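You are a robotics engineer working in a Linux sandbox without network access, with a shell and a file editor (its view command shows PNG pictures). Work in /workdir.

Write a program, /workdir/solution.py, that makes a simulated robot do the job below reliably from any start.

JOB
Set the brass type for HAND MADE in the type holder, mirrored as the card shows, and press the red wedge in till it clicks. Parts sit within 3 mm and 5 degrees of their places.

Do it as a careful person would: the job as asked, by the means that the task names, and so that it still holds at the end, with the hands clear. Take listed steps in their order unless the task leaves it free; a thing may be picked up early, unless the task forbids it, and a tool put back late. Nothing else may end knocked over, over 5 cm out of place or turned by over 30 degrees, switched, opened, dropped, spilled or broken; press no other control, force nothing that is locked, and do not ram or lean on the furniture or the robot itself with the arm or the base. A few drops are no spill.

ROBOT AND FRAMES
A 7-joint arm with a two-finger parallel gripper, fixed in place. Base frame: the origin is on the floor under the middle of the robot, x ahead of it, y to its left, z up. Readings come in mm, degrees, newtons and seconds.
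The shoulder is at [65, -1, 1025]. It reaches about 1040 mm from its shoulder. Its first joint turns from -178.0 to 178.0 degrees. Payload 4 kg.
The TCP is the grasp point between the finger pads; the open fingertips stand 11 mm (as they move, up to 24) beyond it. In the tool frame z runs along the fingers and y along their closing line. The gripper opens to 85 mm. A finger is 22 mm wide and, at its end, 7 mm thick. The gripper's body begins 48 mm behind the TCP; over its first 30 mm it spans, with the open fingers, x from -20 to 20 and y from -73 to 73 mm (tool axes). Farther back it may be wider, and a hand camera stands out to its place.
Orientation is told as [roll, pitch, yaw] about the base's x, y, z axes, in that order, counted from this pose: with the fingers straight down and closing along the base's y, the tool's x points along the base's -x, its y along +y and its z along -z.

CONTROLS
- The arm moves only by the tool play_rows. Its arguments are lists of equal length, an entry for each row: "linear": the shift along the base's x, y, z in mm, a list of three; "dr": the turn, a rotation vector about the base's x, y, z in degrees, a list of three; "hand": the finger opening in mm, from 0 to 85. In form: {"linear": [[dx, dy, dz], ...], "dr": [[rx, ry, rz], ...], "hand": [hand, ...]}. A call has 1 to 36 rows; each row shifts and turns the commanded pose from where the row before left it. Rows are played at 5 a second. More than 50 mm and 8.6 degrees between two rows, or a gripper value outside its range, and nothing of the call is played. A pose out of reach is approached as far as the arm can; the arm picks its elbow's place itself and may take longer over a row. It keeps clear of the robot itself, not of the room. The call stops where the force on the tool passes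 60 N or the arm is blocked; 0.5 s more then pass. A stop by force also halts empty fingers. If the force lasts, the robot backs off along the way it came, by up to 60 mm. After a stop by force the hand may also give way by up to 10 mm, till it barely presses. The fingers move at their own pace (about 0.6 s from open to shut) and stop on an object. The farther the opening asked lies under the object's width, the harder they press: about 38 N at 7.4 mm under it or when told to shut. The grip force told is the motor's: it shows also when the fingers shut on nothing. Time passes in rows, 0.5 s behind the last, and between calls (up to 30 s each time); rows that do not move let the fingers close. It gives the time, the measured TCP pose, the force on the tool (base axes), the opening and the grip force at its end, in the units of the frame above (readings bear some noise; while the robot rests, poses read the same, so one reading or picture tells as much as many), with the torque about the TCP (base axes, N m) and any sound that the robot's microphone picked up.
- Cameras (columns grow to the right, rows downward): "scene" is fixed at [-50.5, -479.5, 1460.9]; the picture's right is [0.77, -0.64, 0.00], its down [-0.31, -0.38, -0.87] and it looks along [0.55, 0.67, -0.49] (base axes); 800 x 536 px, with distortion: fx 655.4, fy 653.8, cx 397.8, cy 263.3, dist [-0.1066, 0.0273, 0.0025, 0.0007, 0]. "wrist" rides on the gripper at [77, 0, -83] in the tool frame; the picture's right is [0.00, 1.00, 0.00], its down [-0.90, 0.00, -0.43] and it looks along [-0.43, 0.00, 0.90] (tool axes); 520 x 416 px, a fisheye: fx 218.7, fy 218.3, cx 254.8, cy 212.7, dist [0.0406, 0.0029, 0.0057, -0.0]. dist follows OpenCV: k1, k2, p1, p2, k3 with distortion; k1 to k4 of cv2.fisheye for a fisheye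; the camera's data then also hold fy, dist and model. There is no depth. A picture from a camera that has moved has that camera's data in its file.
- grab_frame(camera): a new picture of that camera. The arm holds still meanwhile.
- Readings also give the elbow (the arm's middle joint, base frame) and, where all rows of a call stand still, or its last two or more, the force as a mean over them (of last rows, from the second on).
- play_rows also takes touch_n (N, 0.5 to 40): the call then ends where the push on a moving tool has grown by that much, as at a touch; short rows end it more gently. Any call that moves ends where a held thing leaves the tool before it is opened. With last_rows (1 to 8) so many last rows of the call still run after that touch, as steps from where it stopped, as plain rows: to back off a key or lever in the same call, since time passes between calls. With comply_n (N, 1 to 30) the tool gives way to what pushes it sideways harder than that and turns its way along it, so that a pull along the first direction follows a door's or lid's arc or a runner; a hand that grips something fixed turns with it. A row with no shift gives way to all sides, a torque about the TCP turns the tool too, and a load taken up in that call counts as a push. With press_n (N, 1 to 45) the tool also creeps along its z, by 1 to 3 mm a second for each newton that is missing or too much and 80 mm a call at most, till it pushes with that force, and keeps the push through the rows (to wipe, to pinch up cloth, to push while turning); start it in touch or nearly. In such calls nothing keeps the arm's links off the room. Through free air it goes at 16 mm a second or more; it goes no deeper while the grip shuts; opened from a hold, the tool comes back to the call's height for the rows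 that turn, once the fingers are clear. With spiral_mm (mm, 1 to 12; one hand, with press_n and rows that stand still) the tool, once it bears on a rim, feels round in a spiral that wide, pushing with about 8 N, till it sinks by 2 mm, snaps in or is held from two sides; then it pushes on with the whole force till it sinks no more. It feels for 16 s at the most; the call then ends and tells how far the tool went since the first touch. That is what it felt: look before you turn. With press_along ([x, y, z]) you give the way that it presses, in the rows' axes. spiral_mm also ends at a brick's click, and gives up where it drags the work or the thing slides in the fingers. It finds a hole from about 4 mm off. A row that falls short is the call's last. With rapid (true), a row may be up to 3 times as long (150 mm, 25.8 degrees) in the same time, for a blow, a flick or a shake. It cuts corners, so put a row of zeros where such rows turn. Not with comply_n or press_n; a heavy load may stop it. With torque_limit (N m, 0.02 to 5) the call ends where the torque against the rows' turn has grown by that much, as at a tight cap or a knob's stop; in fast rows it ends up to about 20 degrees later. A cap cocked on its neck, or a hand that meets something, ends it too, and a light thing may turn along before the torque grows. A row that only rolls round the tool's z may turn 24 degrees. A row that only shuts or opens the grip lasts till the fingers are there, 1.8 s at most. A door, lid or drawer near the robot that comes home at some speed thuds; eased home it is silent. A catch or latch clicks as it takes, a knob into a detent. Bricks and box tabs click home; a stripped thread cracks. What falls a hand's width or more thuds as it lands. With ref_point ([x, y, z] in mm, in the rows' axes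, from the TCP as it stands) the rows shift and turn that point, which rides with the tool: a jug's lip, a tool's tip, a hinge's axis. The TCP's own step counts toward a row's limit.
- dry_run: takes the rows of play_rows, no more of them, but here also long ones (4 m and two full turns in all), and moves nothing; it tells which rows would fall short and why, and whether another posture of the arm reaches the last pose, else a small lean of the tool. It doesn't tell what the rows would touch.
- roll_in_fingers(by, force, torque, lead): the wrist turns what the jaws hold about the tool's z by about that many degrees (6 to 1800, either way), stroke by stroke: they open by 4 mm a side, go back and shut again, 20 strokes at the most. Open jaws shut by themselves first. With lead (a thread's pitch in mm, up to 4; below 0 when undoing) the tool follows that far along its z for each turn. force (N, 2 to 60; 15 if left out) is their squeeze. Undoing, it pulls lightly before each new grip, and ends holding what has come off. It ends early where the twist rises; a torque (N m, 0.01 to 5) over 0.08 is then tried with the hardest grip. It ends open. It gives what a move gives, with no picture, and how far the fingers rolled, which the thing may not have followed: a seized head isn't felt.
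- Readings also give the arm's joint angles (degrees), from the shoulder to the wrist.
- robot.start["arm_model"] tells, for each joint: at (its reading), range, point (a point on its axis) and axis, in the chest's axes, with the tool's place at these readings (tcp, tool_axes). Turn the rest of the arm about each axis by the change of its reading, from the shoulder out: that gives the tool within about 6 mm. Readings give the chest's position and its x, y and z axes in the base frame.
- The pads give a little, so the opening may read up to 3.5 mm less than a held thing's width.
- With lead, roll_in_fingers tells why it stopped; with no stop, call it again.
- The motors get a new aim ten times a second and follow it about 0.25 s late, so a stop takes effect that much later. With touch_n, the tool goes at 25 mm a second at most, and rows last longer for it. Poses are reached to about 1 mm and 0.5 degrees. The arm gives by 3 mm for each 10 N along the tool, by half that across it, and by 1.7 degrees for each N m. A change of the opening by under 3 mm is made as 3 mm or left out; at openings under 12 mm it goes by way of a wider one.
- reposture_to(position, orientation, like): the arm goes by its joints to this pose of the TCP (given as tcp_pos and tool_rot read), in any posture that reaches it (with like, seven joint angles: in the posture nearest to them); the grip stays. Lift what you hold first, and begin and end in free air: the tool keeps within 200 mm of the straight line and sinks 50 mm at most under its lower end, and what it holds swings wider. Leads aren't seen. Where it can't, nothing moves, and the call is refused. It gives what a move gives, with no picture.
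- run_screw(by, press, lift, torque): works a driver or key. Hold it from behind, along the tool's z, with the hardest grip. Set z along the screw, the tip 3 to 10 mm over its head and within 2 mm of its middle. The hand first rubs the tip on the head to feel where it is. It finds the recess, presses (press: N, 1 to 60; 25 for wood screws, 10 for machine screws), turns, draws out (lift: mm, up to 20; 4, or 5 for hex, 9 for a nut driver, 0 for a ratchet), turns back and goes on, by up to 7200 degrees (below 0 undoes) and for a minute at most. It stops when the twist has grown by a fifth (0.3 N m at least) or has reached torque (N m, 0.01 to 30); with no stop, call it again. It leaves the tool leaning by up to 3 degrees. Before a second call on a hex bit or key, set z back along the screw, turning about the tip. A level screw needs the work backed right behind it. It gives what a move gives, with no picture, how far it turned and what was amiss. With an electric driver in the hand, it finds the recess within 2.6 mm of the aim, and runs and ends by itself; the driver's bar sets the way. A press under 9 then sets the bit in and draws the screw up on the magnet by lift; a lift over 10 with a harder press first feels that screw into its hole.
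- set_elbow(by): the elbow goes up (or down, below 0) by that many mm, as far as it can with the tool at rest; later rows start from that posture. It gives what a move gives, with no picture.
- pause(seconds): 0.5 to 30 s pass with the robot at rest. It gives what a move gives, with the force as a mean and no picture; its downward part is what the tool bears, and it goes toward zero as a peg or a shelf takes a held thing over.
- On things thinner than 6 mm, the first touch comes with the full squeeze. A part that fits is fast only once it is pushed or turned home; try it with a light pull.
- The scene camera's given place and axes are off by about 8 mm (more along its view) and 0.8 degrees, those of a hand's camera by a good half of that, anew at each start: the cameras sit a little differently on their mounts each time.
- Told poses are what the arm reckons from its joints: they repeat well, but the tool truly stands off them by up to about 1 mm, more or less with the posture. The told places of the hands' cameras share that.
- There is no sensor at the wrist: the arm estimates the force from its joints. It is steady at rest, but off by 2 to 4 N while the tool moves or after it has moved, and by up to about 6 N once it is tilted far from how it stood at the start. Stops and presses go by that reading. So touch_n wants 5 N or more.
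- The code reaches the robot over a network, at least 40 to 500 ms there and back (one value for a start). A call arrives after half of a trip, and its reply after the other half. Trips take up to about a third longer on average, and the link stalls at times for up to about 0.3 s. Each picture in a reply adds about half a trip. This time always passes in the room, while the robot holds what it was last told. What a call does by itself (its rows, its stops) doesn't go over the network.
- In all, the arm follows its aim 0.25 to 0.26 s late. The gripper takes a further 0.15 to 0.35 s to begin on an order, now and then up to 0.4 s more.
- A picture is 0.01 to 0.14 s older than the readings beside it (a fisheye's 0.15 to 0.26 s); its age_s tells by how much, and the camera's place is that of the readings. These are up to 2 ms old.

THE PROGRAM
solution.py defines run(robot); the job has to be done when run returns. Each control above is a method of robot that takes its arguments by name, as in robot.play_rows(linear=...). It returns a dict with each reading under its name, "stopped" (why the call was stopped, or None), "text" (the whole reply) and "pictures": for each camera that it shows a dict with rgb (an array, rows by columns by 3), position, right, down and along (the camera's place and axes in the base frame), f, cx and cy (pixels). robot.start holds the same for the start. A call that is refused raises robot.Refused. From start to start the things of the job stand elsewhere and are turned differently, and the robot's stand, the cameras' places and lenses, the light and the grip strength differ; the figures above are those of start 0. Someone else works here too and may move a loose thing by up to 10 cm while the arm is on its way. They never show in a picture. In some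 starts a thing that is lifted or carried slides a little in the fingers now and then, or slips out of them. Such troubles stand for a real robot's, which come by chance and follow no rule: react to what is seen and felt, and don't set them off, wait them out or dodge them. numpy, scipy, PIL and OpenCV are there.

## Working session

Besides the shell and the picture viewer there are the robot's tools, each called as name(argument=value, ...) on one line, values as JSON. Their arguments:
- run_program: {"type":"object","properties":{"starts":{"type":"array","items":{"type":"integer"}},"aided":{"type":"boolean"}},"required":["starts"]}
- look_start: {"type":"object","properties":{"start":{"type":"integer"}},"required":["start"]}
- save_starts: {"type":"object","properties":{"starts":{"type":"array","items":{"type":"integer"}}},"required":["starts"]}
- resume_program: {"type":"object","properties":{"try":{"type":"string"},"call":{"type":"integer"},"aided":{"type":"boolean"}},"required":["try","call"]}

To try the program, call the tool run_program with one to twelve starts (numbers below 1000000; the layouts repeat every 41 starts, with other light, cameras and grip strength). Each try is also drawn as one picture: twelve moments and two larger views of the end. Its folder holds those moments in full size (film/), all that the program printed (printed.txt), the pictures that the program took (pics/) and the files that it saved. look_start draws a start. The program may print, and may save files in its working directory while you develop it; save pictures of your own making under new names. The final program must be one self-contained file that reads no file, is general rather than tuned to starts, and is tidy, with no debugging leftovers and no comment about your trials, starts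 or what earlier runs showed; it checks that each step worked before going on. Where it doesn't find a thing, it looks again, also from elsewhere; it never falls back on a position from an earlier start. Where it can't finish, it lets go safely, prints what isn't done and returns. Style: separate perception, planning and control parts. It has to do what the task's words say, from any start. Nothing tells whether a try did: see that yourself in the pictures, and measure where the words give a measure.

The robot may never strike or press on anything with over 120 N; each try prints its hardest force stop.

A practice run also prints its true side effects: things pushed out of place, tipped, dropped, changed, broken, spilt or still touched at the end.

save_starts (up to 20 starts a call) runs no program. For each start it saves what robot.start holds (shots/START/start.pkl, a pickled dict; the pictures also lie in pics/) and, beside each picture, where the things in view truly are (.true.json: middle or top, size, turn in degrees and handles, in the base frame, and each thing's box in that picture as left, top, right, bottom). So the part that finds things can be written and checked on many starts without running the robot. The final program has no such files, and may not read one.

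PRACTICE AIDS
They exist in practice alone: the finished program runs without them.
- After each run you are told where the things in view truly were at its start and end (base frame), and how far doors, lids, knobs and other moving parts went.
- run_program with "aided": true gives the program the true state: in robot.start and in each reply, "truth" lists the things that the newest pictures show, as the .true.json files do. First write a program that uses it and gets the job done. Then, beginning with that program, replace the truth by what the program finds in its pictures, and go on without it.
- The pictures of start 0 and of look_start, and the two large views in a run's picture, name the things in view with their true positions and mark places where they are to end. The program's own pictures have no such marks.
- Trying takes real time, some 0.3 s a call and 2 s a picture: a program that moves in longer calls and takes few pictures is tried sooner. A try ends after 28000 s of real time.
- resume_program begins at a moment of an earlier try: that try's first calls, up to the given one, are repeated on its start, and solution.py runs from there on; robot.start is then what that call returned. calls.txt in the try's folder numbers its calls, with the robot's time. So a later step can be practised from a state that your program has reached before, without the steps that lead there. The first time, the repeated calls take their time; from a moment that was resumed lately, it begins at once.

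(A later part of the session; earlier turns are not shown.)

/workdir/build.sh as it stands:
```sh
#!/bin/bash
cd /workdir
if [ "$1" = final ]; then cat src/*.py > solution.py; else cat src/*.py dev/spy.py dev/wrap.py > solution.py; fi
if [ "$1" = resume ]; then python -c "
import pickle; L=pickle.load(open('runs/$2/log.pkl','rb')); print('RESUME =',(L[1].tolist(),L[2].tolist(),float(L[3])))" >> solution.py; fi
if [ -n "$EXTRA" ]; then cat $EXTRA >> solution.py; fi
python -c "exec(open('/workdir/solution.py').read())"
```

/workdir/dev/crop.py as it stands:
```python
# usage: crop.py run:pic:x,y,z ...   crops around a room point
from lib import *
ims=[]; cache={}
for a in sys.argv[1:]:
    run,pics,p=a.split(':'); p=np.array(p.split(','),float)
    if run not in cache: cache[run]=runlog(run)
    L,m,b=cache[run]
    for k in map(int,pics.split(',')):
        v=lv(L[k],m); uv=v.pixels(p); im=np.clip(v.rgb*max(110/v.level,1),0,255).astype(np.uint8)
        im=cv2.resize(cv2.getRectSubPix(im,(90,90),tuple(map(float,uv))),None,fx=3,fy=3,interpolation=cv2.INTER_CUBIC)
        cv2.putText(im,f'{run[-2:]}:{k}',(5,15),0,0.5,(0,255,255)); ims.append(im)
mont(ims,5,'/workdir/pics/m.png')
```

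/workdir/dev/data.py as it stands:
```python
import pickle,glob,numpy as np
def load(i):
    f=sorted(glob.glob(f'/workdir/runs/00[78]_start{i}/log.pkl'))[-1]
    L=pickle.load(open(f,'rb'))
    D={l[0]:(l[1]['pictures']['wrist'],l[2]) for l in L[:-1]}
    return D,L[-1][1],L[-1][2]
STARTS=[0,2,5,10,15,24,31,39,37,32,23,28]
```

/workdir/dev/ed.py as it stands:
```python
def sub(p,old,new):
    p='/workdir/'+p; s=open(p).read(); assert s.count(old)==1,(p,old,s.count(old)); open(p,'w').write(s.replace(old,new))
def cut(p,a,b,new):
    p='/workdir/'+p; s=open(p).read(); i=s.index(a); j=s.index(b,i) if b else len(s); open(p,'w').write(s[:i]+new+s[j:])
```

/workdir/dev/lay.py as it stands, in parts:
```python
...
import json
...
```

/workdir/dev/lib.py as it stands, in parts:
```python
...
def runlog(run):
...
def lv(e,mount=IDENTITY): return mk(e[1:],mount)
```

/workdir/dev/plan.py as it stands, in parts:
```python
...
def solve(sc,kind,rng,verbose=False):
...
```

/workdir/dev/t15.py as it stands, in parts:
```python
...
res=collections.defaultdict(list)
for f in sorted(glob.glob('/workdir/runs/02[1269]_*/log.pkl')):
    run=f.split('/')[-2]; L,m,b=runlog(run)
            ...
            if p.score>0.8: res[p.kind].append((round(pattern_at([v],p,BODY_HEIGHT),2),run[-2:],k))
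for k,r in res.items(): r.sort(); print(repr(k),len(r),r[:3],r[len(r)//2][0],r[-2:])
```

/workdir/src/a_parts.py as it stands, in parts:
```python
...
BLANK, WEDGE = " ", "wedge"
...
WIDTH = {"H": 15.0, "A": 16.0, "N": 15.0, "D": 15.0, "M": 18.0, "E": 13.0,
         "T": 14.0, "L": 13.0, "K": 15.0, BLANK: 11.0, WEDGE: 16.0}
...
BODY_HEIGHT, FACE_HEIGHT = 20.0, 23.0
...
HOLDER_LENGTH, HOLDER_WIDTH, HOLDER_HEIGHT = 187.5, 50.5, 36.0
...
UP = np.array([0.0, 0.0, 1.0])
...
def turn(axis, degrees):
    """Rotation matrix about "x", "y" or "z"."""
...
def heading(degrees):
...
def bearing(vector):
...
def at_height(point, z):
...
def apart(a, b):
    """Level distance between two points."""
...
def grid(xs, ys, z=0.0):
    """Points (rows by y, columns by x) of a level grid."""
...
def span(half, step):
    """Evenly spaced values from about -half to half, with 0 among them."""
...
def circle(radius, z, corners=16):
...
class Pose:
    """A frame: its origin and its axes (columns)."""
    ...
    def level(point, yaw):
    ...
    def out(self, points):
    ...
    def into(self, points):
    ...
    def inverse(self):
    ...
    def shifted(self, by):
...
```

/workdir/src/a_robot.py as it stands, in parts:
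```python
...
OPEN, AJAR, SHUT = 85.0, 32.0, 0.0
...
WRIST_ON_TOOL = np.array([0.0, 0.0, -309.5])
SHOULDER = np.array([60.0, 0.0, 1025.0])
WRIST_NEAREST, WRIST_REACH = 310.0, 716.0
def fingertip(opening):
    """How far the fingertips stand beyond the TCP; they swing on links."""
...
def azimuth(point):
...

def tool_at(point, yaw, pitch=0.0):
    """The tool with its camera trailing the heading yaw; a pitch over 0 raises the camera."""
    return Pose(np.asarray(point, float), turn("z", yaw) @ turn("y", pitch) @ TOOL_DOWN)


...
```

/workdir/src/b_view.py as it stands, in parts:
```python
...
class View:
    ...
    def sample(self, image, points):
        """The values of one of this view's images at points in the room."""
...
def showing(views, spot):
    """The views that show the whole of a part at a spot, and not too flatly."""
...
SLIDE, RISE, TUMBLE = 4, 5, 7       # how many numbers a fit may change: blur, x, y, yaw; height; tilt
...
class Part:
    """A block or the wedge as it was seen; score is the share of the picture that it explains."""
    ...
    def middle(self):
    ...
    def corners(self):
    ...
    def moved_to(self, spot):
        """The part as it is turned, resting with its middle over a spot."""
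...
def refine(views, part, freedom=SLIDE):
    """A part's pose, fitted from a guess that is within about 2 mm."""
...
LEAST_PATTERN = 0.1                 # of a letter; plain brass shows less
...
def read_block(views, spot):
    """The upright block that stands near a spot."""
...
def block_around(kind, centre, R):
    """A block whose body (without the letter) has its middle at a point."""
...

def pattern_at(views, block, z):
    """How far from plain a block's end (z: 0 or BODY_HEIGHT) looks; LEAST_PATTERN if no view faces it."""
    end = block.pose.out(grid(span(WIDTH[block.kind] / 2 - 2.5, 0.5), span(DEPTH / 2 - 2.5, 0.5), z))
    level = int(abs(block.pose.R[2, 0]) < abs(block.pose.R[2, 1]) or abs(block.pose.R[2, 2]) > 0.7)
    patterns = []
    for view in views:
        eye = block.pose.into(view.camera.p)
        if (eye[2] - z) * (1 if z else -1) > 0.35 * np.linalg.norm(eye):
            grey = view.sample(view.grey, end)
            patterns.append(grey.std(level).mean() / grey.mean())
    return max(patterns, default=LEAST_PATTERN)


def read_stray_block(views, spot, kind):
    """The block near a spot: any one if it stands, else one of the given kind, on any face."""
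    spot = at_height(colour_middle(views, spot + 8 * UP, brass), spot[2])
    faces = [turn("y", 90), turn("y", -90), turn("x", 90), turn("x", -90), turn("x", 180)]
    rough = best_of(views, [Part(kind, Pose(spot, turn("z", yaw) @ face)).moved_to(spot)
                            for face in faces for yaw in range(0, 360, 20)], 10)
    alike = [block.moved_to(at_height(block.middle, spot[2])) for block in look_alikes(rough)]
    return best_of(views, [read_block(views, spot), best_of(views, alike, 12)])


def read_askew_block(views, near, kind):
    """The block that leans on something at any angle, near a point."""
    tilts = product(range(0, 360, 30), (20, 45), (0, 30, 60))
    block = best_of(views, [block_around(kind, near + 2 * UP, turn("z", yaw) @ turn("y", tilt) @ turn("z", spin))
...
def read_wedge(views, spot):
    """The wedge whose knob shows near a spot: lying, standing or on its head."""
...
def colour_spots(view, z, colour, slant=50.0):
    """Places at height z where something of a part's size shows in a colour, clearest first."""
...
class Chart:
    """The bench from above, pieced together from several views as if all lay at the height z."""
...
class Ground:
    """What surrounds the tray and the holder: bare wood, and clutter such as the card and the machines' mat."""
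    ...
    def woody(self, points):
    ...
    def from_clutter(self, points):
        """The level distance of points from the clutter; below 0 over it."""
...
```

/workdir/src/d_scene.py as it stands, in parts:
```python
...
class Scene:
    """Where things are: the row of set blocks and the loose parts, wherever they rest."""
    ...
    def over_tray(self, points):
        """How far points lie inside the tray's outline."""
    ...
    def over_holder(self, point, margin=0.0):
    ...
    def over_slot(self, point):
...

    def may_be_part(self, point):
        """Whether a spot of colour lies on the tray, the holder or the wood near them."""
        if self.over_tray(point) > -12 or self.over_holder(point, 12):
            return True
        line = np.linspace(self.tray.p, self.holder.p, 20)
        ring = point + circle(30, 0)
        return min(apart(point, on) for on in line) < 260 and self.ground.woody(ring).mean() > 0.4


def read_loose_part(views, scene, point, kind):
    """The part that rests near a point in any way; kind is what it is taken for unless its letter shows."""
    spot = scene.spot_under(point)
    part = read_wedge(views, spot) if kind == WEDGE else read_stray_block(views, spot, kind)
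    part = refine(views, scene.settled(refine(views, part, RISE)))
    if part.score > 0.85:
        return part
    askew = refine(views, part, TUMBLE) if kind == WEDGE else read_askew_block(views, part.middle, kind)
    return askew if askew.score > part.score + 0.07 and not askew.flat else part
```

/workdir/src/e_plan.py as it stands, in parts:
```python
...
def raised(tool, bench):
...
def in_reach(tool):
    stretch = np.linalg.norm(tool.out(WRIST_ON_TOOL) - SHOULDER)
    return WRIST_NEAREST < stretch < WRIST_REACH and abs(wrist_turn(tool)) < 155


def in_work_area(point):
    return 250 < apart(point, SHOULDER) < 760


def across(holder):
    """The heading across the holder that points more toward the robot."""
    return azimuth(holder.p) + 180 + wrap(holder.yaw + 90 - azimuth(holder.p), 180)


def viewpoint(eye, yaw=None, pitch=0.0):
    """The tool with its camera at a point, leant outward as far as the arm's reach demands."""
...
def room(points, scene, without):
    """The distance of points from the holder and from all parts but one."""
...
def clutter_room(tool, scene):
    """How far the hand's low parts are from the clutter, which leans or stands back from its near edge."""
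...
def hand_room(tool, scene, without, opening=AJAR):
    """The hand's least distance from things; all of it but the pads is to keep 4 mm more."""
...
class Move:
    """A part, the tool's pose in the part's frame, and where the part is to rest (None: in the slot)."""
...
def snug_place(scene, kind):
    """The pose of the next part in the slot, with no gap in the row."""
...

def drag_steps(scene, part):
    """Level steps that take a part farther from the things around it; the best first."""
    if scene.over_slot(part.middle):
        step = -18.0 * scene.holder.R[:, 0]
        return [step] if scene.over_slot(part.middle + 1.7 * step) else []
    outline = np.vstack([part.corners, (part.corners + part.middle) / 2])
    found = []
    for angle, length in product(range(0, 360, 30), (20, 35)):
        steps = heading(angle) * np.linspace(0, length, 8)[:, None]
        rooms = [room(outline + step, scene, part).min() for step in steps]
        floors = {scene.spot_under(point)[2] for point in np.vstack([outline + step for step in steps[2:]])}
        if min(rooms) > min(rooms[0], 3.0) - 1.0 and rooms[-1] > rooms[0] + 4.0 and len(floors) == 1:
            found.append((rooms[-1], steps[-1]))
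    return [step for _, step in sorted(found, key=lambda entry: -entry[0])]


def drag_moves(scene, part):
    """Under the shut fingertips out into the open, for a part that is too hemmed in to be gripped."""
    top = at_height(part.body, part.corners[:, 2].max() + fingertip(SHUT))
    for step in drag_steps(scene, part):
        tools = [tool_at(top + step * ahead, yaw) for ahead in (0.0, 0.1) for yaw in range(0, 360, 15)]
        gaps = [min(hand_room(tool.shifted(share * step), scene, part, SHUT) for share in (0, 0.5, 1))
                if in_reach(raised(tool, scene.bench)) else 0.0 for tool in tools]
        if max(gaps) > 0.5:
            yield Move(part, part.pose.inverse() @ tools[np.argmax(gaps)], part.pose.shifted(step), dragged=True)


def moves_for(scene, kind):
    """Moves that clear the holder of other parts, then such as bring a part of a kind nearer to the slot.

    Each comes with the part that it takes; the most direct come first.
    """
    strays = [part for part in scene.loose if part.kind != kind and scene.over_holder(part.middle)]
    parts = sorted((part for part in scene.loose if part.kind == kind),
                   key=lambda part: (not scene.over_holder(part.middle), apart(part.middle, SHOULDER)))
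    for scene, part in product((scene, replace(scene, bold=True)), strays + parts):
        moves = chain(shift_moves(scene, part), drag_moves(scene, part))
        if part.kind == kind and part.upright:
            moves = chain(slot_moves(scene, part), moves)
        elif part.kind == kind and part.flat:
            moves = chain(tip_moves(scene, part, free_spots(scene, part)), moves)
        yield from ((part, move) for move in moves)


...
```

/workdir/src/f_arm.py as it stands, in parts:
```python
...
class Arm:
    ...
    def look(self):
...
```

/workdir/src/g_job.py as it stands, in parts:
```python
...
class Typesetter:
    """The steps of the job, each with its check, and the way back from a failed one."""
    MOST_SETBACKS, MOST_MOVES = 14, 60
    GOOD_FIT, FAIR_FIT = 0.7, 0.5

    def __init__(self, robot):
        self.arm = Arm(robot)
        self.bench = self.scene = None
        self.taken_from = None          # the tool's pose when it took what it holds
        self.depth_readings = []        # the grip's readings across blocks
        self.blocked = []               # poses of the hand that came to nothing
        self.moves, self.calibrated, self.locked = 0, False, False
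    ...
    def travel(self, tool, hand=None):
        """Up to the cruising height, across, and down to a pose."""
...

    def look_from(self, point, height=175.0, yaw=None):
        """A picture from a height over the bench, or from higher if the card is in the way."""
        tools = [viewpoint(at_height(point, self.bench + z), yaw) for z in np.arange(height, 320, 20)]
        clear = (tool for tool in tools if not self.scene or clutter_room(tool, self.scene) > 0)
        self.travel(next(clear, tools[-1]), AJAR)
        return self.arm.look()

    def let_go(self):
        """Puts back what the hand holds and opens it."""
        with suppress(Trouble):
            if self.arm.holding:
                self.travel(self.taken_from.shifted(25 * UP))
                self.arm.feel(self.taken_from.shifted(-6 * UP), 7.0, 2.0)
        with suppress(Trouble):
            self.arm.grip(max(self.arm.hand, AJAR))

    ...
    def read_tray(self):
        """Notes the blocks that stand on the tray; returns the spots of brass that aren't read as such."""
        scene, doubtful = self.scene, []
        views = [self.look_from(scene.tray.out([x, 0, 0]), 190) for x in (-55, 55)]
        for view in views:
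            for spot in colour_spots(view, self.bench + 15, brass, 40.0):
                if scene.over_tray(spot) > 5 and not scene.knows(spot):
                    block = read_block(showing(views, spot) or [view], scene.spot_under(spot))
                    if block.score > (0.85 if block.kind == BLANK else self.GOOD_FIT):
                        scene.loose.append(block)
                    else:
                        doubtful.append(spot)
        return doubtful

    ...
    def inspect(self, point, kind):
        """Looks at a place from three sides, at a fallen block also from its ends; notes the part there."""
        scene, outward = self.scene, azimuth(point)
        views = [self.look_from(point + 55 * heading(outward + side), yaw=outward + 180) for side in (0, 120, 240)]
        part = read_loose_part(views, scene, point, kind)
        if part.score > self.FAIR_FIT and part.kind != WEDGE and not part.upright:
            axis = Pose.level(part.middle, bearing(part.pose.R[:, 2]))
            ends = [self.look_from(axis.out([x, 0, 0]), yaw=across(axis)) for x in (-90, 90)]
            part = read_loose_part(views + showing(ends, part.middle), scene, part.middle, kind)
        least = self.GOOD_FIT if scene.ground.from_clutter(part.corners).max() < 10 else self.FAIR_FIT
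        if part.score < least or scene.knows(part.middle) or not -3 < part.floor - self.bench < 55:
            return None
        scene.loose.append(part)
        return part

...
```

```bash
cd /workdir && python - <<'EOF'
import glob,re
r=[]
for f in sorted(glob.glob('runs/0[12][0-9]_*/trace.txt')):
    if int(f[5:8])<18: continue
    for l in open(f):
        q=re.match(r"# inspect \(array\(\[(.*?)\]\), '(.*?)', \"'(.*?)' \[(.*?)\] z\[(.*?)\].*fl([\d.]+) s([\d.]+)",l)
        if q and float(q[6])<888: r.append((float(q[7]),f[5:16],q[3],q[4],q[5]))
r.sort(); print(len(r)); [print(x) for x in r[:16]]
EOF
cat > dev/t17.py <<'EOF'
from lib import *
L,m,b=runlog('029_start27')
ks=[k for k,e in enumerate(L) if 'survey' in e[0]][-5:]; sv=[lv(L[k],m) for k in ks]; print(ks)
A=np.array([618,315,893.])
chart=Chart(sv,b+20); tray=Pose.level([348,513,890],-43); H=Pose.level(np.array([585,275,921])-53.5*heading(-43),-43)
sc=Scene(b,Ground(chart,tray,H),tray,H,[],[],[])
for v in sv:
    for s in colour_spots(v,b+10,brass,42.):
        if sc.over_tray(s)<15 and not sc.over_holder(s,15): print(s.round(),round(apart(s,A)),round(apart(s,SHOULDER)),sc.may_be_part(s),sc.ground.woody(s+circle(30,0)).mean(),sc.ground.from_clutter(s[None]).round())
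EOF
python dev/t17.py | awk '$0!~/False/ || NR<400' | sort -k5,5n | head -50; python dev/crop.py 029_start27:103,104,105:720,113,893 029_start29:82,83:291,153,893 029_start27:179,180,181:618,315,893
```

```text
189
(0.54, '027_start24', 'wedge', '225.5 339.3 893.4', '-0.8 -0.5  0. ')
(0.64, '023_start18', 'T', '656.  228.4 896.7', '0. 0. 1.')
(0.69, '029_start27', 'A', '720.4 113.3 893.1', '-0.7  0.7  0. ')
(0.79, '029_start29', 'H', '298.6 314.8 892.7', ' 1.  -0.3 -0. ')
(0.8, '021_start77', 'wedge', '374.6 118.4 900.2', '0. 0. 1.')
(0.81, '021_start69', 'wedge', '358.  175.9 900.6', '0. 0. 1.')
(0.81, '029_start29', 'H', '295.7 311.4 892.7', ' 1.  -0.3  0. ')
(0.81, '029_start29', 'H', '297.1 333.1 892.7', '-1.   0.2  0. ')
(0.81, '029_start29', 'H', '338.  277.7 892.7', ' 0.9 -0.4  0. ')
(0.82, '022_start98', 'wedge', '337.1 202.9 892.7', '0.3 1.  0. ')
(0.82, '023_start20', 'D', '269.8 316.1 894.4', ' 1.  -0.3  0. ')
(0.82, '023_start20', 'D', '269.9 316.4 894.4', ' 1.  -0.3  0. ')
(0.82, '023_start20', 'D', '270.  316.5 894.4', ' 1.  -0.3  0. ')
(0.82, '023_start20', 'wedge', '336.7 182.4 901.4', '0. 0. 1.')
(0.82, '029_start29', 'H', '289.1 324.3 892.7', ' 1.  -0.2  0. ')
(0.82, '029_start29', 'H', '295.5 311.7 892.7', ' 1.  -0.3  0. ')
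[177, 178, 179, 180, 181]
[611. 316. 895.] 7 635 False 0.3125 [18.]
[620. 312. 895.] 4 641 False 0.375 [13.]
[618. 317. 895.] 2 642 False 0.375 [13.]
[726. 124. 895.] 219 677 False 0.625 [17.]
[609. 430. 895.] 116 697 False 0.125 [-63.]
[594. 449. 895.] 136 698 False 0.3125 [-66.]
[666. 371. 895.] 74 710 False 0.25 [-61.]
[673. 368. 895.] 77 715 False 0.375 [-64.]
[704. 345. 895.] 91 731 False 0.3125 [-72.]
[732. 326. 895.] 114 747 False 0.375 [-78.]
[744. 303. 895.] 127 748 False 0.1875 [-71.]
[790. 245. 895.] 186 770 True 0.5625 [-19.]
```

View /workdir/pics/m.png

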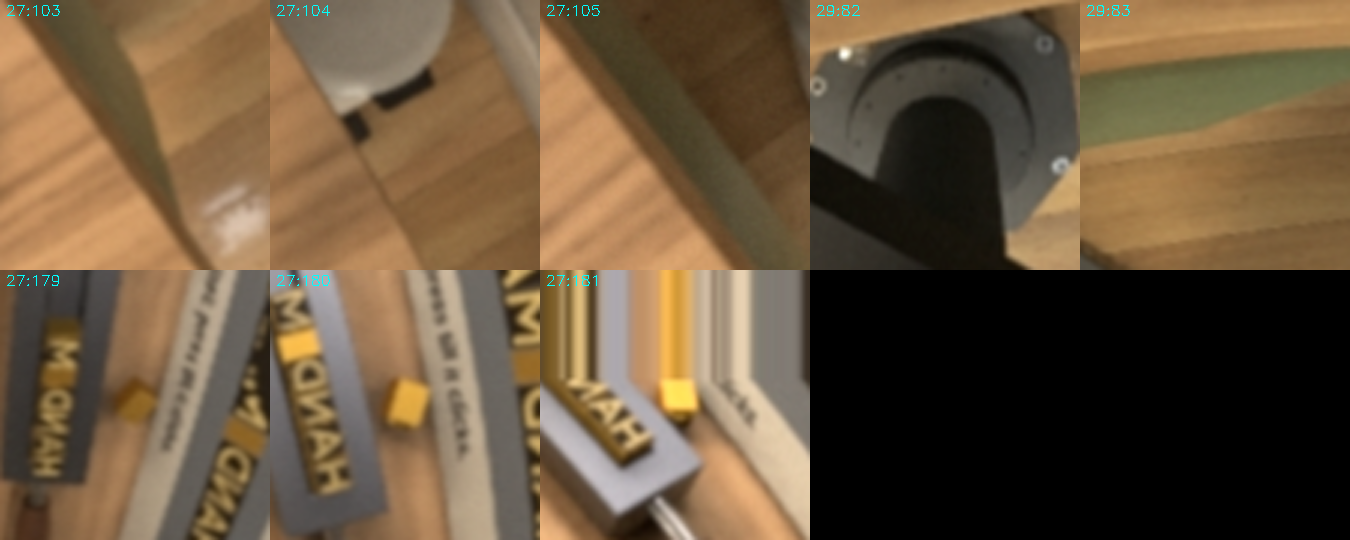

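```bash
cd /workdir && cat > /tmp/e1.py <<'EOF'
from ed import *
cut('src/b_view.py','def pattern_at(','def read_stray_block(','''def pattern_at(views, block, z):
    """How far from plain a block's end (z: 0 or BODY_HEIGHT) looks; LEAST_PATTERN if no view faces it."""
    def facing(view):
        eye = block.pose.into(view.camera.p)
        return (eye[2] - z) * (1 if z else -1) / np.linalg.norm(eye)

    view = max(views, key=facing)
    if facing(view) < 0.35:
        return LEAST_PATTERN
    grey = view.sample(view.grey, block.pose.out(grid(span(WIDTH[block.kind] / 2 - 2.5, 0.5), span(6.0, 0.5), z)))
    x_up, y_up, z_up = np.abs(block.pose.R[2])
    along_level = None if z_up > 0.7 else int(x_up < y_up)      # the top edge blurs into an end seen flatly
    return grey.std(along_level).mean() / grey.mean()


def right_way_round(views, block, kind):
    """The block, or one of the given kind end for end, if the letter isn't where the fit has it."""
    centre, flipped = block.pose.out([0, 0, BODY_HEIGHT / 2]), block.pose.R @ turn("x", 180)
    if block.kind == BLANK:
        return block_around(BLANK, centre, flipped) if flipped[2, 2] > 0.5 else block
    if pattern_at(views, block, BODY_HEIGHT) >= pattern_at(views, block, 0):
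        return block
    return right_way_round(views, block_around(BLANK, centre, flipped), kind) if kind == BLANK else block_around(kind, centre, flipped)


''')
cut('src/b_view.py','def right_way_round(','def read_stray_block(','''def right_way_round(views, block, kind):
    """The block, or one of the given kind turned end for end if the letter isn't where the fit has it."""
    if block.kind != BLANK and pattern_at(views, block, BODY_HEIGHT) >= pattern_at(views, block, 0):
        return block
    centre, flipped = block.pose.out([0, 0, BODY_HEIGHT / 2]), block.pose.R @ turn("x", 180)
    if BLANK in (kind, block.kind):
        return block_around(BLANK, centre, flipped if flipped[2, 2] > 0.5 else block.pose.R)
    return block_around(kind, centre, flipped)


''')
cut('src/d_scene.py','    def may_be_part(',None,'''    def may_be_part(self, point):
        """Whether a spot of colour lies on the tray, the holder or the wood near them."""
        if self.over_tray(point) > -12 or self.over_holder(point, 12):
            return True
        near = min(apart(point, on) for on in np.linspace(self.tray.p, self.holder.p, 20)) < 260
        ring = point + circle(30, 0)
        on_wood = self.ground.woody(ring).mean() > 0.2 and self.ground.from_clutter(ring).max() > 0
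        return near and on_wood and in_work_area(point)


def read_loose_part(views, scene, point, kind):
    """The part that rests near a point in any way; kind is what it is taken for unless its letter shows."""
    def fitted(part, freedom):
        part = refine(views, part, freedom)
        return part if kind == WEDGE else refine(views, right_way_round(views, part, kind), freedom)

    spot = scene.spot_under(point)
    part = read_wedge(views, spot) if kind == WEDGE else read_stray_block(views, spot, kind)
    part = refine(views, scene.settled(fitted(part, RISE)))
    if part.score > 0.85:
        return part
    askew = fitted(part if kind == WEDGE else read_askew_block(views, part.middle, kind), TUMBLE)
    return askew if askew.score > part.score + 0.07 and not askew.flat else part
''')
sub('src/e_plan.py','''def in_work_area(point):
    return 250 < apart(point, SHOULDER) < 760


''','')
sub('src/a_robot.py','''def tool_at(point''','''def in_work_area(point):
    return 250 < apart(point, SHOULDER) < 760


def stretch(tool):
    """The distance of the wrist from the shoulder."""
    return np.linalg.norm(tool.out(WRIST_ON_TOOL) - SHOULDER)


def tool_at(point''')
sub('src/e_plan.py','''    stretch = np.linalg.norm(tool.out(WRIST_ON_TOOL) - SHOULDER)
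    return WRIST_NEAREST < stretch < WRIST_REACH''','''    return WRIST_NEAREST < stretch(tool) < WRIST_REACH''')
cut('src/g_job.py','    def look_from(','    def let_go(','''    def look_from(self, point, height=175.0, yaw=None):
        """A picture from a height over the bench; from higher or nearer if the card or the arm's reach asks for it."""
        tools = [viewpoint(at_height(point - nearer * heading(azimuth(point)), self.bench + z), yaw)
                 for nearer in (0, 40, 80) for z in np.arange(height, 320, 20)]
        tools = [tool for tool in tools if stretch(tool) < WRIST_REACH] or tools
        clear = (tool for tool in tools if not self.scene or clutter_room(tool, self.scene) > 0)
        self.travel(next(clear, tools[-1]), AJAR)
        return self.arm.look()

''')
sub('src/g_job.py','''        least = self.GOOD_FIT if scene.ground.from_clutter(part.corners).max() < 10 else self.FAIR_FIT
''','''        borne = scene.over_tray(part.middle) > -12 or scene.over_holder(part.middle, 12)
        least = self.FAIR_FIT if borne else self.GOOD_FIT
''')
sub('src/g_job.py','GOOD_FIT, FAIR_FIT = 0.7, 0.5','GOOD_FIT, FAIR_FIT = 0.71, 0.5')
sub('src/g_job.py','''                    block = read_block(showing(views, spot) or [view], scene.spot_under(spot))
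                    if block.score > (0.85 if block.kind == BLANK else self.GOOD_FIT):
''','''                    near = showing(views, spot) or [view]
                    block = read_block(near, scene.spot_under(spot))
                    lettered = block.kind != BLANK and pattern_at(near, block, BODY_HEIGHT) > LEAST_PATTERN
                    if block.score > self.GOOD_FIT if lettered else block.score > 0.85 and block.kind == BLANK:
''')
sub('src/g_job.py','''                    if block.score > self.GOOD_FIT if lettered else block.score > 0.85 and block.kind == BLANK:
''','''                    if (lettered and block.score > self.GOOD_FIT) or (block.kind == BLANK and block.score > 0.85):
''')
sub('src/d_scene.py','''    def may_be_part(self, point):
        """Whether a spot of colour lies on the tray, the holder or the wood near them."""
        if self.over_tray(point) > -12 or self.over_holder(point, 12):
''','''    def at_tray_or_holder(self, point):
        return self.over_tray(point) > -12 or self.over_holder(point, 12)

    def may_be_part(self, point):
        """Whether a spot of colour lies on the tray, the holder or the wood near them."""
        if self.at_tray_or_holder(point):
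''')
sub('src/g_job.py','''        borne = scene.over_tray(part.middle) > -12 or scene.over_holder(part.middle, 12)
        least = self.FAIR_FIT if borne else self.GOOD_FIT
''','''        least = self.FAIR_FIT if scene.at_tray_or_holder(part.middle) else self.GOOD_FIT
''')
EOF
PYTHONPATH=dev python /tmp/e1.py && awk 'length>120{print FILENAME": "FNR": "$0}' src/*.py; python dev/t17.py; cat > dev/t16.py <<'EOF'
from lib import *
import re
def fmt(p): return f"{p.kind!r} {p.middle.round(0)} z{p.pose.R[:,2].round(1)} fl{p.floor:.1f} s{p.score:.2f}"
class S:
    def __init__(s,z): s.z=z
    def spot_under(s,p): return at_height(p,s.z)
    def settled(s,part):
        d=s.z-part.floor; return replace(part,pose=part.pose.shifted(d*UP)) if d>-5 else part
for run in sys.argv[1:]:
    L,m,b=runlog(run); last=None
    for line in open(f'/workdir/runs/{run}/trace.txt'):
        q=re.match(r'\d+ picture (\d+)',line)
        if q: last=int(q[1])
        q=re.match(r"# inspect \(array\(\[(.*?)\]\), '(.)', \"'(.)' \[(.*?)\] z\[(.*?)\].*fl([\d.]+)",line)
        if not q: continue
        ks=[]; k=last
        while 'inspect' in L[k][0] and len(ks)<(3 if float(q[5].split()[2])>0.98 else 5): ks.insert(0,k); k-=1
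        vs=[lv(L[k],m) for k in ks]; pt=np.array(q[4].split(),float)
        p=read_loose_part(vs,S(float(q[6])),pt,q[2])
        print(run[-2:],ks[0],len(ks),'was',q[5],'now',fmt(p),'face %.2f foot %.2f'%(pattern_at(vs,p,BODY_HEIGHT),pattern_at(vs,p,0)),flush=True)
EOF
timeout 560 python dev/t16.py 029_start29 029_start25
```

```text
[177, 178, 179, 180, 181]
[611. 316. 895.] 7 635 True 0.3125 [18.]
[609. 430. 895.] 116 697 False 0.125 [-63.]
[673. 368. 895.] 77 715 False 0.375 [-64.]
[618. 317. 895.] 2 642 True 0.375 [13.]
[744. 303. 895.] 127 748 False 0.1875 [-71.]
[666. 371. 895.] 74 710 False 0.25 [-61.]
[594. 449. 895.] 136 698 False 0.3125 [-66.]
[704. 345. 895.] 91 731 False 0.3125 [-72.]
[790. 245. 895.] 186 770 False 0.5625 [-19.]
[620. 312. 895.] 4 641 True 0.375 [13.]
[732. 326. 895.] 114 747 False 0.375 [-78.]
[726. 124. 895.] 219 677 False 0.625 [17.]
29 49 3 was 0. 0. 1. now 'H' [174. 518. 902.] z[-0. -0.  1.] fl890.2 s0.90 face 0.50 foot 0.10
29 63 5 was 0.6 0.4 0.7 now 'H' [451. 238. 925.] z[0.6 0.4 0.7] fl911.1 s0.91 face 0.49 foot 0.10
29 82 5 was  0.7 -0.7  0.3 now 'H' [269. 171. 887.] z[-0.7 -0.4 -0.6] fl871.4 s0.71 face 0.10 foot 0.04
29 101 5 was -0.4  0.9  0.  now 'H' [377. 275. 894.] z[-0.4  0.9  0. ] fl885.2 s0.87 face 0.28 foot 0.04
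29 120 5 was -1.  -0.2  0.  now 'H' [369. 261. 893.] z[-1.  -0.2  0. ] fl885.2 s0.88 face 0.13 foot 0.06
29 129 5 was  0.9 -0.4  0.  now 'H' [335. 279. 893.] z[-0.9  0.4 -0. ] fl885.2 s0.81 face 0.13 foot 0.02
29 135 5 was -0.5  0.9  0.  now 'H' [301. 303. 893.] z[-0.5  0.9  0. ] fl885.2 s0.88 face 0.09 foot 0.03
29 141 5 was  1.  -0.3  0.  now 'H' [293. 313. 893.] z[-1.   0.3 -0. ] fl885.2 s0.82 face 0.12 foot 0.03
29 157 5 was  1.  -0.3  0.  now 'H' [293. 312. 893.] z[-1.   0.3 -0. ] fl885.2 s0.81 face 0.10 foot 0.03
29 166 5 was  1.  -0.3 -0.  now 'H' [299. 315. 893.] z[ 1.  -0.3 -0. ] fl885.2 s0.79 face 0.33 foot 0.02
29 172 5 was  1.  -0.2  0.  now 'H' [286. 325. 893.] z[-1.   0.2 -0. ] fl885.2 s0.81 face 0.13 foot 0.04
29 178 5 was -1.   0.2  0.  now 'H' [300. 332. 893.] z[ 1.  -0.2 -0. ] fl885.2 s0.80 face 0.23 foot 0.03
29 184 3 was 0. 0. 1. now 'H' [296. 333. 897.] z[ 0.  0. -1.] fl885.2 s0.88 face 0.10 foot 0.02
29 200 3 was -0. -0.  1. now 'H' [450. 236. 923.] z[ 0.  0. -1.] fl911.2 s0.88 face 0.10 foot 0.01
29 219 3 was -0. -0.  1. now 'H' [449. 236. 923.] z[ 0.  0. -1.] fl911.2 s0.88 face 0.10 foot 0.03
25 33 3 was -0.3  0.1  1.  now 'H' [478. 296. 930.] z[-0.3  0.1  0.9] fl915.3 s0.79 face 0.58 foot 0.10
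25 40 3 was 0. 0. 1. now 'H' [421. 313. 897.] z[0. 0. 1.] fl885.1 s0.92 face 0.57 foot 0.10
25 54 3 was 0. 0. 1. now 'H' [419. 312. 897.] z[0. 0. 1.] fl885.1 s0.91 face 0.57 foot 0.10
25 61 3 was 0. 0. 1. now 'H' [400. 328. 897.] z[0. 0. 1.] fl885.1 s0.92 face 0.56 foot 0.10
25 75 3 was 0. 0. 1. now 'H' [425. 314. 897.] z[0. 0. 1.] fl885.1 s0.92 face 0.56 foot 0.10
25 92 5 was -0.8  0.6  0.  now 'H' [405. 334. 893.] z[-0.8  0.6  0. ] fl885.1 s0.88 face 0.11 foot 0.02
25 101 3 was 0. 0. 1. now 'H' [405. 339. 897.] z[0. 0. 1.] fl885.1 s0.92 face 0.56 foot 0.10
```

```bash
cd /workdir && sed -i "s/02\[1269\]_/02[12]_/; s/r\[:3\]/[(round(float(a),2),b,c) for a,b,c in r[:3]]/; s/,r\[-2:\])/,r[-1][0])/" dev/t15.py && timeout 560 python dev/t15.py
```

```text
'A' 49 [(0.35, '71', 16), (0.36, '71', 15), (0.36, '71', 15)] 0.43 0.53
'T' 33 [(0.25, '42', 15), (0.41, '71', 15), (0.43, '49', 24)] 0.49 0.57
'E' 25 [(0.26, '71', 15), (0.26, '85', 16), (0.27, '86', 16)] 0.34 0.42
'D' 33 [(0.38, '71', 16), (0.39, '71', 15), (0.39, '86', 16)] 0.46 0.56
'K' 32 [(0.36, '71', 15), (0.38, '71', 16), (0.4, '49', 24)] 0.46 0.61
'M' 17 [(0.37, '86', 16), (0.39, '71', 15), (0.43, '86', 15)] 0.48 0.56
'L' 26 [(0.25, '99', 15), (0.27, '98', 15), (0.38, '77', 16)] 0.58 0.66
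'H' 32 [(0.42, '71', 15), (0.42, '71', 16), (0.44, '86', 16)] 0.5 0.58
' ' 23 [(0.0, '49', 24), (0.0, '55', 15), (0.0, '55', 16)] 0.01 0.01
'N' 24 [(0.37, '71', 16), (0.39, '86', 16), (0.4, '86', 15)] 0.45 0.55
```

```bash
cd /workdir && ./build.sh resume 029_start27 && sed -n '381,384p' runs/029_start27/calls.txt; sed -n '489,492p' runs/029_start29/calls.txt
```

```text
381 702.7 s dry_run
382 704.0 s play_rows
383 706.3 s play_rows
384 711.2 s reposture_to
489 877.7 s grab_frame
490 878.9 s play_rows
491 880.9 s play_rows
492 883.4 s reposture_to
```

resume_program(try="029_start27", call=382)

```text
start 27: the program ran to its end; ended at 1174 s after 241 calls; force stops 0; side effects: none; picture: runs/030_start27/film.png
truly, at the start (base frame, mm): type holder middle [585.0, 275.0, 903.0], turned -43.0 degrees; letter h type block middle [368.0, 495.0, 902.0], turned -40.0 degrees; letter a type block middle [251.0, 528.0, 902.0], turned 141.0 degrees; letter n type block middle [367.0, 572.0, 902.0], turned -47.0 degrees; letter d type block middle [369.0, 417.0, 902.0], turned -41.0 degrees; blank type block middle [289.0, 569.0, 900.0], turned -38.0 degrees; letter m type block middle [446.0, 499.0, 902.0], turned -46.0 degrees; letter a type block middle [328.0, 532.0, 902.0], turned -39.0 degrees; letter d type block middle [327.0, 609.0, 902.0], turned 134.0 degrees; letter e type block middle [330.0, 454.0, 902.0], turned 45.0 degrees; locking wedge middle [463.0, 258.0, 893.0], turned -79.0 degrees; letter t type block middle [290.0, 491.0, 902.0], turned -46.0 degrees; letter l type block middle [407.0, 458.0, 902.0], turned 139.0 degrees; type tray middle [348.0, 513.0, 889.0], turned -43.0 degrees; letter k type block middle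 [406.0, 536.0, 902.0], turned -39.0 degrees
truly, at the end (base frame, mm): type holder middle [585.0, 275.0, 903.0], turned -43.0 degrees; letter h type block middle [595.0, 265.0, 923.0], turned -43.0 degrees; letter a type block middle [529.0, 327.0, 923.0], turned -43.0 degrees; letter n type block middle [573.0, 286.0, 923.0], turned -43.0 degrees; letter d type block middle [562.0, 297.0, 923.0], turned -43.0 degrees; blank type block middle [552.0, 305.0, 921.0], turned -43.0 degrees; letter m type block middle [542.0, 316.0, 923.0], turned -43.0 degrees; letter a type block middle [584.0, 276.0, 923.0], turned -43.0 degrees; letter d type block middle [518.0, 338.0, 923.0], turned -43.0 degrees; letter e type block middle [508.0, 348.0, 923.0], turned -44.0 degrees; locking wedge middle [496.0, 358.0, 927.0], turned -43.0 degrees; letter l type block middle [407.0, 458.0, 902.0], turned 139.0 degrees; letter t type block middle [290.0, 491.0, 902.0], turned -46.0 degrees; setting card middle [680.0, 369.0, 945.0], turned -48.0 degrees; type tray middle [348.0, 513.0, 889.0], turned -43.0 degrees; letter k type block middle [406.0, 536.0, 902.0], turned -39.0 degrees
truly, parts that move: gauge lift key slides from 0 (shut) to 16 (open) mm: -0 at the start, -0 to -0 on the way, -0 at the end; gauge foot slides from 0 (shut) to 16 (open) mm: -0 at the start, -0 to -0 on the way, -0 at the end; burnisher switch turns from 0 (shut) to 50 (open) degrees: -0 at the start, -0 to -0 on the way, -0 at the end; burnishing wheel turns from 0 (shut) to 360 (open) degrees: 0 at the start, 0 to 0 on the way, 0 at the end
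[c83] Setback: there is no way to take the letter A.
[c240] The type is set and the wedge has clicked in.
```

```bash
cd /workdir; grep '^#' runs/030_start27/trace.txt | grep -E "inspect.*'A'|PRINT|pick|drag" | cut -c1-200 | head -14; grep -E "dry_run" runs/030_start27/trace.txt | cut -c1-260 | head -12; ./build.sh resume 029_start29
```

```text
# inspect (array([611., 316., 895.]), 'A', "'A' [618.2 314.5 893.6] z[ 0.3 -1.   0. ] yaw16.2 fl885.1 s0.89")
# drag ("'A' [618.2 314.5 893.6] z[ 0.3 -1.   0. ] yaw16.2 fl885.1 s0.89", array([10., 17.,  0.]))
# inspect (array([628., 332., 894.]), 'A', "'A' [623.5 322.6 893.6] z[ 0.3 -1.   0. ] yaw17.3 fl885.1 s0.84")
# drag ("'A' [623.5 322.6 893.6] z[ 0.3 -1.   0. ] yaw17.3 fl885.1 s0.84", array([-18.,  30.,   0.]))
# inspect (array([606., 353., 894.]), 'A', "'A' [607.6 348.5 893.1] z[ 0.3 -1.  -0. ] yaw106.1 fl885.1 s0.85")
# drag ("'A' [607.6 348.5 893.1] z[ 0.3 -1.  -0. ] yaw106.1 fl885.1 s0.85", array([ 17., -10.,   0.]))
# inspect (array([625., 339., 893.]), 'A', "'A' [615.7 343.  893.1] z[ 0.3 -0.9 -0. ] yaw108.4 fl885.1 s0.87")
# PRINT Setback: there is no way to take the letter A.
# inspect (array([608., 345., 895.]), 'A', "'A' [615.8 343.  893.1] z[ 0.3 -1.  -0. ] yaw108.0 fl885.1 s0.86")
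# pick ("'A' [617.1 343.3 893.1] z[ 0.3 -0.9 -0. ] yaw109.9 fl885.1 s0.86", 'd', array([1.3, 0.3, 0. ]), array([388., 436., 898.]), 'pitch', 20, 'w', 23.7)
# inspect (array([389., 425., 898.]), 'A', "'A' [388.5 423.  898.6] z[ 0.1 -1.   0. ] yaw-173.2 fl890.1 s0.93")
# pick ("'A' [388.  424.  898.6] z[ 0.1 -1.   0. ] yaw-174.2 fl890.1 s0.97", 'd', array([-0.5,  1. ,  0. ]), array([389., 425., 890.]), 'pitch', 50, 'w', 15.9)
# inspect (array([389., 425., 902.]), 'A', "'A' [388.7 424.7 901.6] z[-0. -0.  1.] yaw-104.9 fl890.1 s0.92")
# pick ("'A' [388.8 424.9 901.6] z[-0. -0.  1.] yaw-105.2 fl890.1 s0.92", 'd', array([0.1, 0.2, 0. ]), 'slot', 'pitch', 0, 'w', 16.6)
39 dry_run choose_move<advance n8 d[226.8 176.  -50.9] r[  -0.    0. -152.] h32 {} | every row is in reach
54 dry_run choose_move<advance n8 d[ 84.8 -34.1 -51. ] r[  -0.    0. -138.] h32 {} | every row is in reach
69 dry_run choose_move<advance n8 d[118.3 -75.8 -52.1] r[   0.   -0. -137.] h32 {} | every row is in reach
123 dry_run choose_move<advance n7 d[-20.  271.7 -55.3] r[  0. -22. -23.] h32 {} | every row is in reach
143 dry_run choose_move<advance n9 d[ 49.2 104.5 -59.3] r[-29. -84. 155.] h32 {} | every row is in reach
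158 dry_run choose_move<advance n6 d[162.1  18.5 -34.2] r[-0. -0. 84.] h32 {} | every row is in reach
172 dry_run choose_move<advance n11 d[-72.9  69.  -34.6] r[   0.    0. -180.] h32 {} | every row is in reach
187 dry_run choose_move<advance n9 d[ 39.9 -37.9 -34.3] r[0. 0. 0.] h32 {} | every row is in reach
201 dry_run choose_move<advance n13 d[  12.7 -163.6  -64.4] r[  8.  23. -36.] h32 {} | every row is in reach
216 dry_run choose_move<advance n6 d[ 94.9 202.8 -34.4] r[  0.  -0. 104.] h32 {} | every row is in reach
```

resume_program(try="029_start29", call=490)

```text
start 29: the program ran to its end; ended at 1403 s after 293 calls; force stops 0; side effects: none; picture: runs/031_start29/film.png
truly, at the start (base frame, mm): type holder middle [442.0, 247.0, 903.0], turned -55.0 degrees; letter h type block middle [188.0, 526.0, 902.0], turned -50.0 degrees; letter a type block middle [79.0, 578.0, 902.0], turned 131.0 degrees; letter n type block middle [201.0, 603.0, 902.0], turned -57.0 degrees; letter d type block middle [176.0, 449.0, 902.0], turned -51.0 degrees; blank type block middle [123.0, 612.0, 900.0], turned -48.0 degrees; letter m type block middle [266.0, 517.0, 902.0], turned -56.0 degrees; letter a type block middle [156.0, 569.0, 902.0], turned -49.0 degrees; letter d type block middle [168.0, 646.0, 902.0], turned 124.0 degrees; letter e type block middle [144.0, 492.0, 902.0], turned 35.0 degrees; locking wedge middle [314.0, 231.0, 893.0], turned -154.0 degrees; letter l type block middle [221.0, 483.0, 902.0], turned 129.0 degrees; setting card middle [521.0, 360.0, 945.0], turned -42.0 degrees; letter k type block middle [233.0, 560.0, 902.0], turned -49.0 degrees; type tray middle [172.0, 548.0, 889.0], turned -53.0 degrees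; letter t type block middle [111.0, 535.0, 902.0], turned -56.0 degrees
truly, at the end (base frame, mm): type holder middle [442.0, 247.0, 903.0], turned -55.0 degrees; letter h type block middle [450.0, 235.0, 923.0], turned -55.0 degrees; letter a type block middle [398.0, 310.0, 923.0], turned -55.0 degrees; letter n type block middle [432.0, 261.0, 923.0], turned -55.0 degrees; letter d type block middle [423.0, 273.0, 923.0], turned -55.0 degrees; blank type block middle [416.0, 284.0, 921.0], turned -55.0 degrees; letter m type block middle [408.0, 296.0, 923.0], turned -55.0 degrees; letter a type block middle [441.0, 248.0, 923.0], turned -55.0 degrees; letter d type block middle [390.0, 322.0, 923.0], turned -55.0 degrees; letter e type block middle [381.0, 334.0, 923.0], turned -55.0 degrees; locking wedge middle [372.0, 347.0, 927.0], turned 125.0 degrees; letter l type block middle [221.0, 483.0, 902.0], turned 129.0 degrees; setting card middle [521.0, 360.0, 945.0], turned -42.0 degrees; letter k type block middle [233.0, 560.0, 902.0], turned -49.0 degrees; type tray middle [172.0, 548.0, 889.0], turned -53.0 degrees; letter t type block middle [111.0, 535.0, 902.0], turned -56.0 degrees
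truly, parts that move: gauge lift key slides from 0 (shut) to 16 (open) mm: -0 at the start, -0 to -0 on the way, -0 at the end; burnisher switch turns from 0 (shut) to 50 (open) degrees: -0 at the start, -0 to -0 on the way, -0 at the end; burnishing wheel turns from 0 (shut) to 360 (open) degrees: 0 at the start, 0 to 0 on the way, 0 at the end; gauge foot slides from 0 (shut) to 16 (open) mm: -0 at the start, -0 to -0 on the way, -0 at the end
[c292] The type is set and the wedge has clicked in.
```

```bash
cd /workdir && cat > /tmp/e1.py <<'EOF'
from ed import *
sub('src/e_plan.py','''        if min(rooms) > min(rooms[0], 3.0) - 1.0 and rooms[-1] > rooms[0] + 4.0 and len(floors) == 1:
''','''        clutter = [scene.ground.from_clutter(outline + step).min() for step in steps]
        unhindered = all(min(gaps) > min(gaps[0], 3.0) - 1.0 for gaps in (rooms, clutter))
        if unhindered and rooms[-1] > rooms[0] + 4.0 and len(floors) == 1:
''')
EOF
PYTHONPATH=dev python /tmp/e1.py && cat > dev/t18.py <<'EOF'
from lib import *
from plan import solve
L,m,b=runlog('030_start27')
ks=[k for k,e in enumerate(L) if 'survey' in e[0]][:5]; sv=[lv(L[k],m) for k in ks]
chart=Chart(sv,b+20); tray=Pose.level([348,513,890],-43); H=Pose.level(np.array([585,275,921])-53.5*heading(-43),-43)
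for seed,(dx,dy) in enumerate([(0,0),(-3,-3),(-6,-6),(-20,20),(-50,45),(20,-25)]):
    sc=Scene(b,Ground(chart,tray,H),tray,H,[],[],[])
    for k in 'HAND M': sc.row.append(Part(k,snug_place(sc,k)))
    R=turn('z',16.2)@turn('x',90); A=Part('A',Pose(np.zeros(3),R)).moved_to(np.array([618.2+dx,314.5+dy,b])); sc.loose.append(A)
    print(A.pose.R[:,2].round(1),'clutter',sc.ground.from_clutter(A.corners).min().round(),'room',room(A.corners,sc,A).min().round())
    print(solve(sc,'A',np.random.default_rng(seed),True))
EOF
cd dev && python t18.py; cd ..; (timeout 400 python dev/plan.py fall 0 100 2>&1 | grep FAIL)
```

```text
[ 0.3 -1.   0. ] clutter 3.0 room 14.0
None
[ 0.3 -1.   0. ] clutter 7.0 room 9.0
None
[ 0.3 -1.   0. ] clutter 11.0 room 5.0
None
[ 0.3 -1.   0. ] clutter -2.0 room 15.0
None
[ 0.3 -1.   0. ] clutter 4.0 room 12.0
None
[ 0.3 -1.   0. ] clutter 4.0 room 9.0
None
21 FAIL 6 stage 3 [261. 454. 896.] z[-0. -0. -1.] gap 8
34 FAIL None stage 0 [639. 287. 892.] z[ 0.2 -1.   0. ] gap 3
96 FAIL 6 stage 8 [348. 365. 896.] z[-0.  0. -1.] gap 3
```

```bash
cd /workdir && cat > /tmp/e1.py <<'EOF'
from ed import *
cut('src/e_plan.py','def drag_steps(','def moves_for(','''def drag_steps(scene, part):
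    """Level steps that take a part farther from the things around it; the best first."""
    along = -scene.holder.R[:, 0]
    if scene.over_slot(part.middle):
        return [18 * along] if scene.over_slot(part.middle + 30 * along) else []
    steps = [length * heading(angle) for angle, length in product(range(0, 360, 30), (20, 35))]
    if scene.over_holder(part.middle, 45):
        steps.append(along * (scene.holder.into(part.middle)[0] + HOLDER_LENGTH / 2 + 35))
    outline = np.vstack([part.corners, (part.corners + part.middle) / 2])
    found = []
    for step in steps:
        way = [outline + share * step for share in np.linspace(0, 1, 12)]
        rooms = np.array([room(points, scene, part).min() for points in way])
        clutter = np.array([scene.ground.from_clutter(points).min() for points in way])
        floors = {scene.spot_under(point)[2] for point in np.vstack(way[3:])}
        gain = np.minimum(rooms, 25) + np.minimum(clutter, 25)
        unhindered = rooms.min() > min(rooms[0], 3) - 1 and clutter.min() > min(clutter[0], 3) - (15 if scene.bold else 5)
        if unhindered and len(floors) == 1 and gain[-1] > gain[0] + 4:
            found.append((gain[-1], step))
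    return [step for _, step in sorted(found, key=lambda entry: -entry[0])]


def drag_moves(scene, part):
    """Under the shut fingertips out into the open, for a part that is too hemmed in to be gripped."""
    top = at_height(part.body, part.corners[:, 2].max() + fingertip(SHUT))
    for step in drag_steps(scene, part):
        ahead = step / np.linalg.norm(step)
        tools = [tool_at(top + lead * ahead, yaw) for lead in (0, 3) for yaw in range(0, 360, 15)]
        ways = [[tool.shifted(share * step) for share in np.linspace(0, 1, 5)] for tool in tools]
        gaps = [min(hand_room(pose, scene, part, SHUT) if in_reach(raised(pose, scene.bench)) else 0.0 for pose in way)
                for way in ways]
        if max(gaps) > 0.5:
            yield Move(part, part.pose.inverse() @ tools[np.argmax(gaps)], part.pose.shifted(step), dragged=True)


''')
EOF
PYTHONPATH=dev python /tmp/e1.py && cd dev && python t18.py; cd ..; (timeout 450 python dev/plan.py fall 0 120 2>&1 | grep -E "FAIL|times" | cut -c1-400)
```

```text
[ 0.3 -1.   0. ] clutter 3.0 room 14.0
   A [618. 314. 894.] DRAG [484. 448. 894.] pitch 0 wt -74 -91
   A [487. 437. 894.] DRAG [466. 438. 894.] pitch 0 wt 134 134
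   A [470. 426. 894.] -> [443. 467. 899.] pitch -20 wt -118 111
   A [434. 471. 899.] -> [432. 470. 890.] pitch 50 wt -70 110
   A [431. 469. 902.] -> None pitch 0 wt 22 -79
5
[ 0.3 -1.   0. ] clutter 7.0 room 9.0
   A [615. 312. 894.] DRAG [481. 445. 894.] pitch 0 wt -74 -91
   A [484. 435. 894.] DRAG [464. 436. 894.] pitch 0 wt 134 134
   A [466. 426. 894.] -> [434. 457. 899.] pitch -20 wt -118 111
   A [423. 461. 899.] -> [423. 460. 890.] pitch 50 wt -69 110
   A [424. 460. 902.] -> None pitch 0 wt 23 -79
5
[ 0.3 -1.   0. ] clutter 11.0 room 5.0
None
[ 0.3 -1.   0. ] clutter -2.0 room 15.0
   A [598. 334. 894.] DRAG [484. 449. 894.] pitch 0 wt -77 -91
   A [490. 435. 894.] -> [434. 457. 899.] pitch -10 wt 151 22
   A [423. 460. 899.] -> [423. 460. 890.] pitch 50 wt -70 110
   A [421. 460. 902.] -> None pitch 0 wt 21 -79
4
[ 0.3 -1.   0. ] clutter 4.0 room 12.0
   A [568. 360. 894.] DRAG [483. 447. 894.] pitch 0 wt -80 -91
   A [485. 436. 894.] DRAG [464. 437. 894.] pitch 0 wt 134 134
   A [469. 424. 894.] -> [434. 457. 899.] pitch -20 wt -117 111
   A [423. 461. 899.] -> [423. 460. 890.] pitch 50 wt -72 110
   A [424. 461. 902.] -> None pitch 0 wt 25 -79
5
[ 0.3 -1.   0. ] clutter 4.0 room 9.0
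None
21 FAIL 6 stage 3 [261. 454. 896.] z[-0. -0. -1.] gap 8
34 FAIL None stage 0 [639. 287. 892.] z[ 0.2 -1.   0. ] gap 3
96 FAIL 6 stage 8 [348. 365. 896.] z[-0.  0. -1.] gap 3
 97:5 98:1 99:4 100:1 101:1 102:4 103:3 104:1 105:5 106:2 107:3 108:1 109:2 110:2 111:3 112:3 113:3 114:5 115:3 116:3 117:1 118:3 119:1 times [0.01 0.23 3.02]
```

```bash
cd /workdir && cat > /tmp/e1.py <<'EOF'
from ed import *
cut('src/e_plan.py','def drag_moves(','def moves_for(','''def drag_moves(scene, part):
    """Under the shut fingertips out into the open, for a part that is too hemmed in to be gripped."""
    def least_room(tool, step):
        way = [tool.shifted(share * step) for share in np.linspace(0, 1, 5)]
        return min(hand_room(pose, scene, part, SHUT) if in_reach(raised(pose, scene.bench)) else 0.0 for pose in way)

    top = at_height(part.body, part.corners[:, 2].max() + fingertip(SHUT))
    for step, offset in product(drag_steps(scene, part), ([0, 0, 0], [3, 0, 0], [0, 4, 0], [0, -4, 0])):
        point = top + turn("z", bearing(step)) @ offset
        tool = max((tool_at(point, yaw) for yaw in range(0, 360, 15)), key=lambda tool: least_room(tool, step))
        if least_room(tool, step) > 0.5:
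            yield Move(part, part.pose.inverse() @ tool, part.pose.shifted(step), dragged=True)


''')
sub('src/e_plan.py','''        unhindered = rooms.min() > min(rooms[0], 3) - 1 and clutter.min() > min(clutter[0], 3) - (15 if scene.bold else 5)
''','''        leeway = 15 if scene.bold else 5
        unhindered = rooms.min() > min(rooms[0], 3) - 1 and clutter.min() > min(clutter[0], 3) - leeway
''')
EOF
PYTHONPATH=dev python /tmp/e1.py && cd dev && python t18.py | grep -v "^   "; cd ..; ./build.sh resume 029_start27; awk 'length>120{print FILENAME": "FNR": "$0}' src/*.py
```

```text
[ 0.3 -1.   0. ] clutter 3.0 room 14.0
5
[ 0.3 -1.   0. ] clutter 7.0 room 9.0
5
[ 0.3 -1.   0. ] clutter 11.0 room 5.0
None
[ 0.3 -1.   0. ] clutter -2.0 room 15.0
4
[ 0.3 -1.   0. ] clutter 4.0 room 12.0
5
[ 0.3 -1.   0. ] clutter 4.0 room 9.0
4
```

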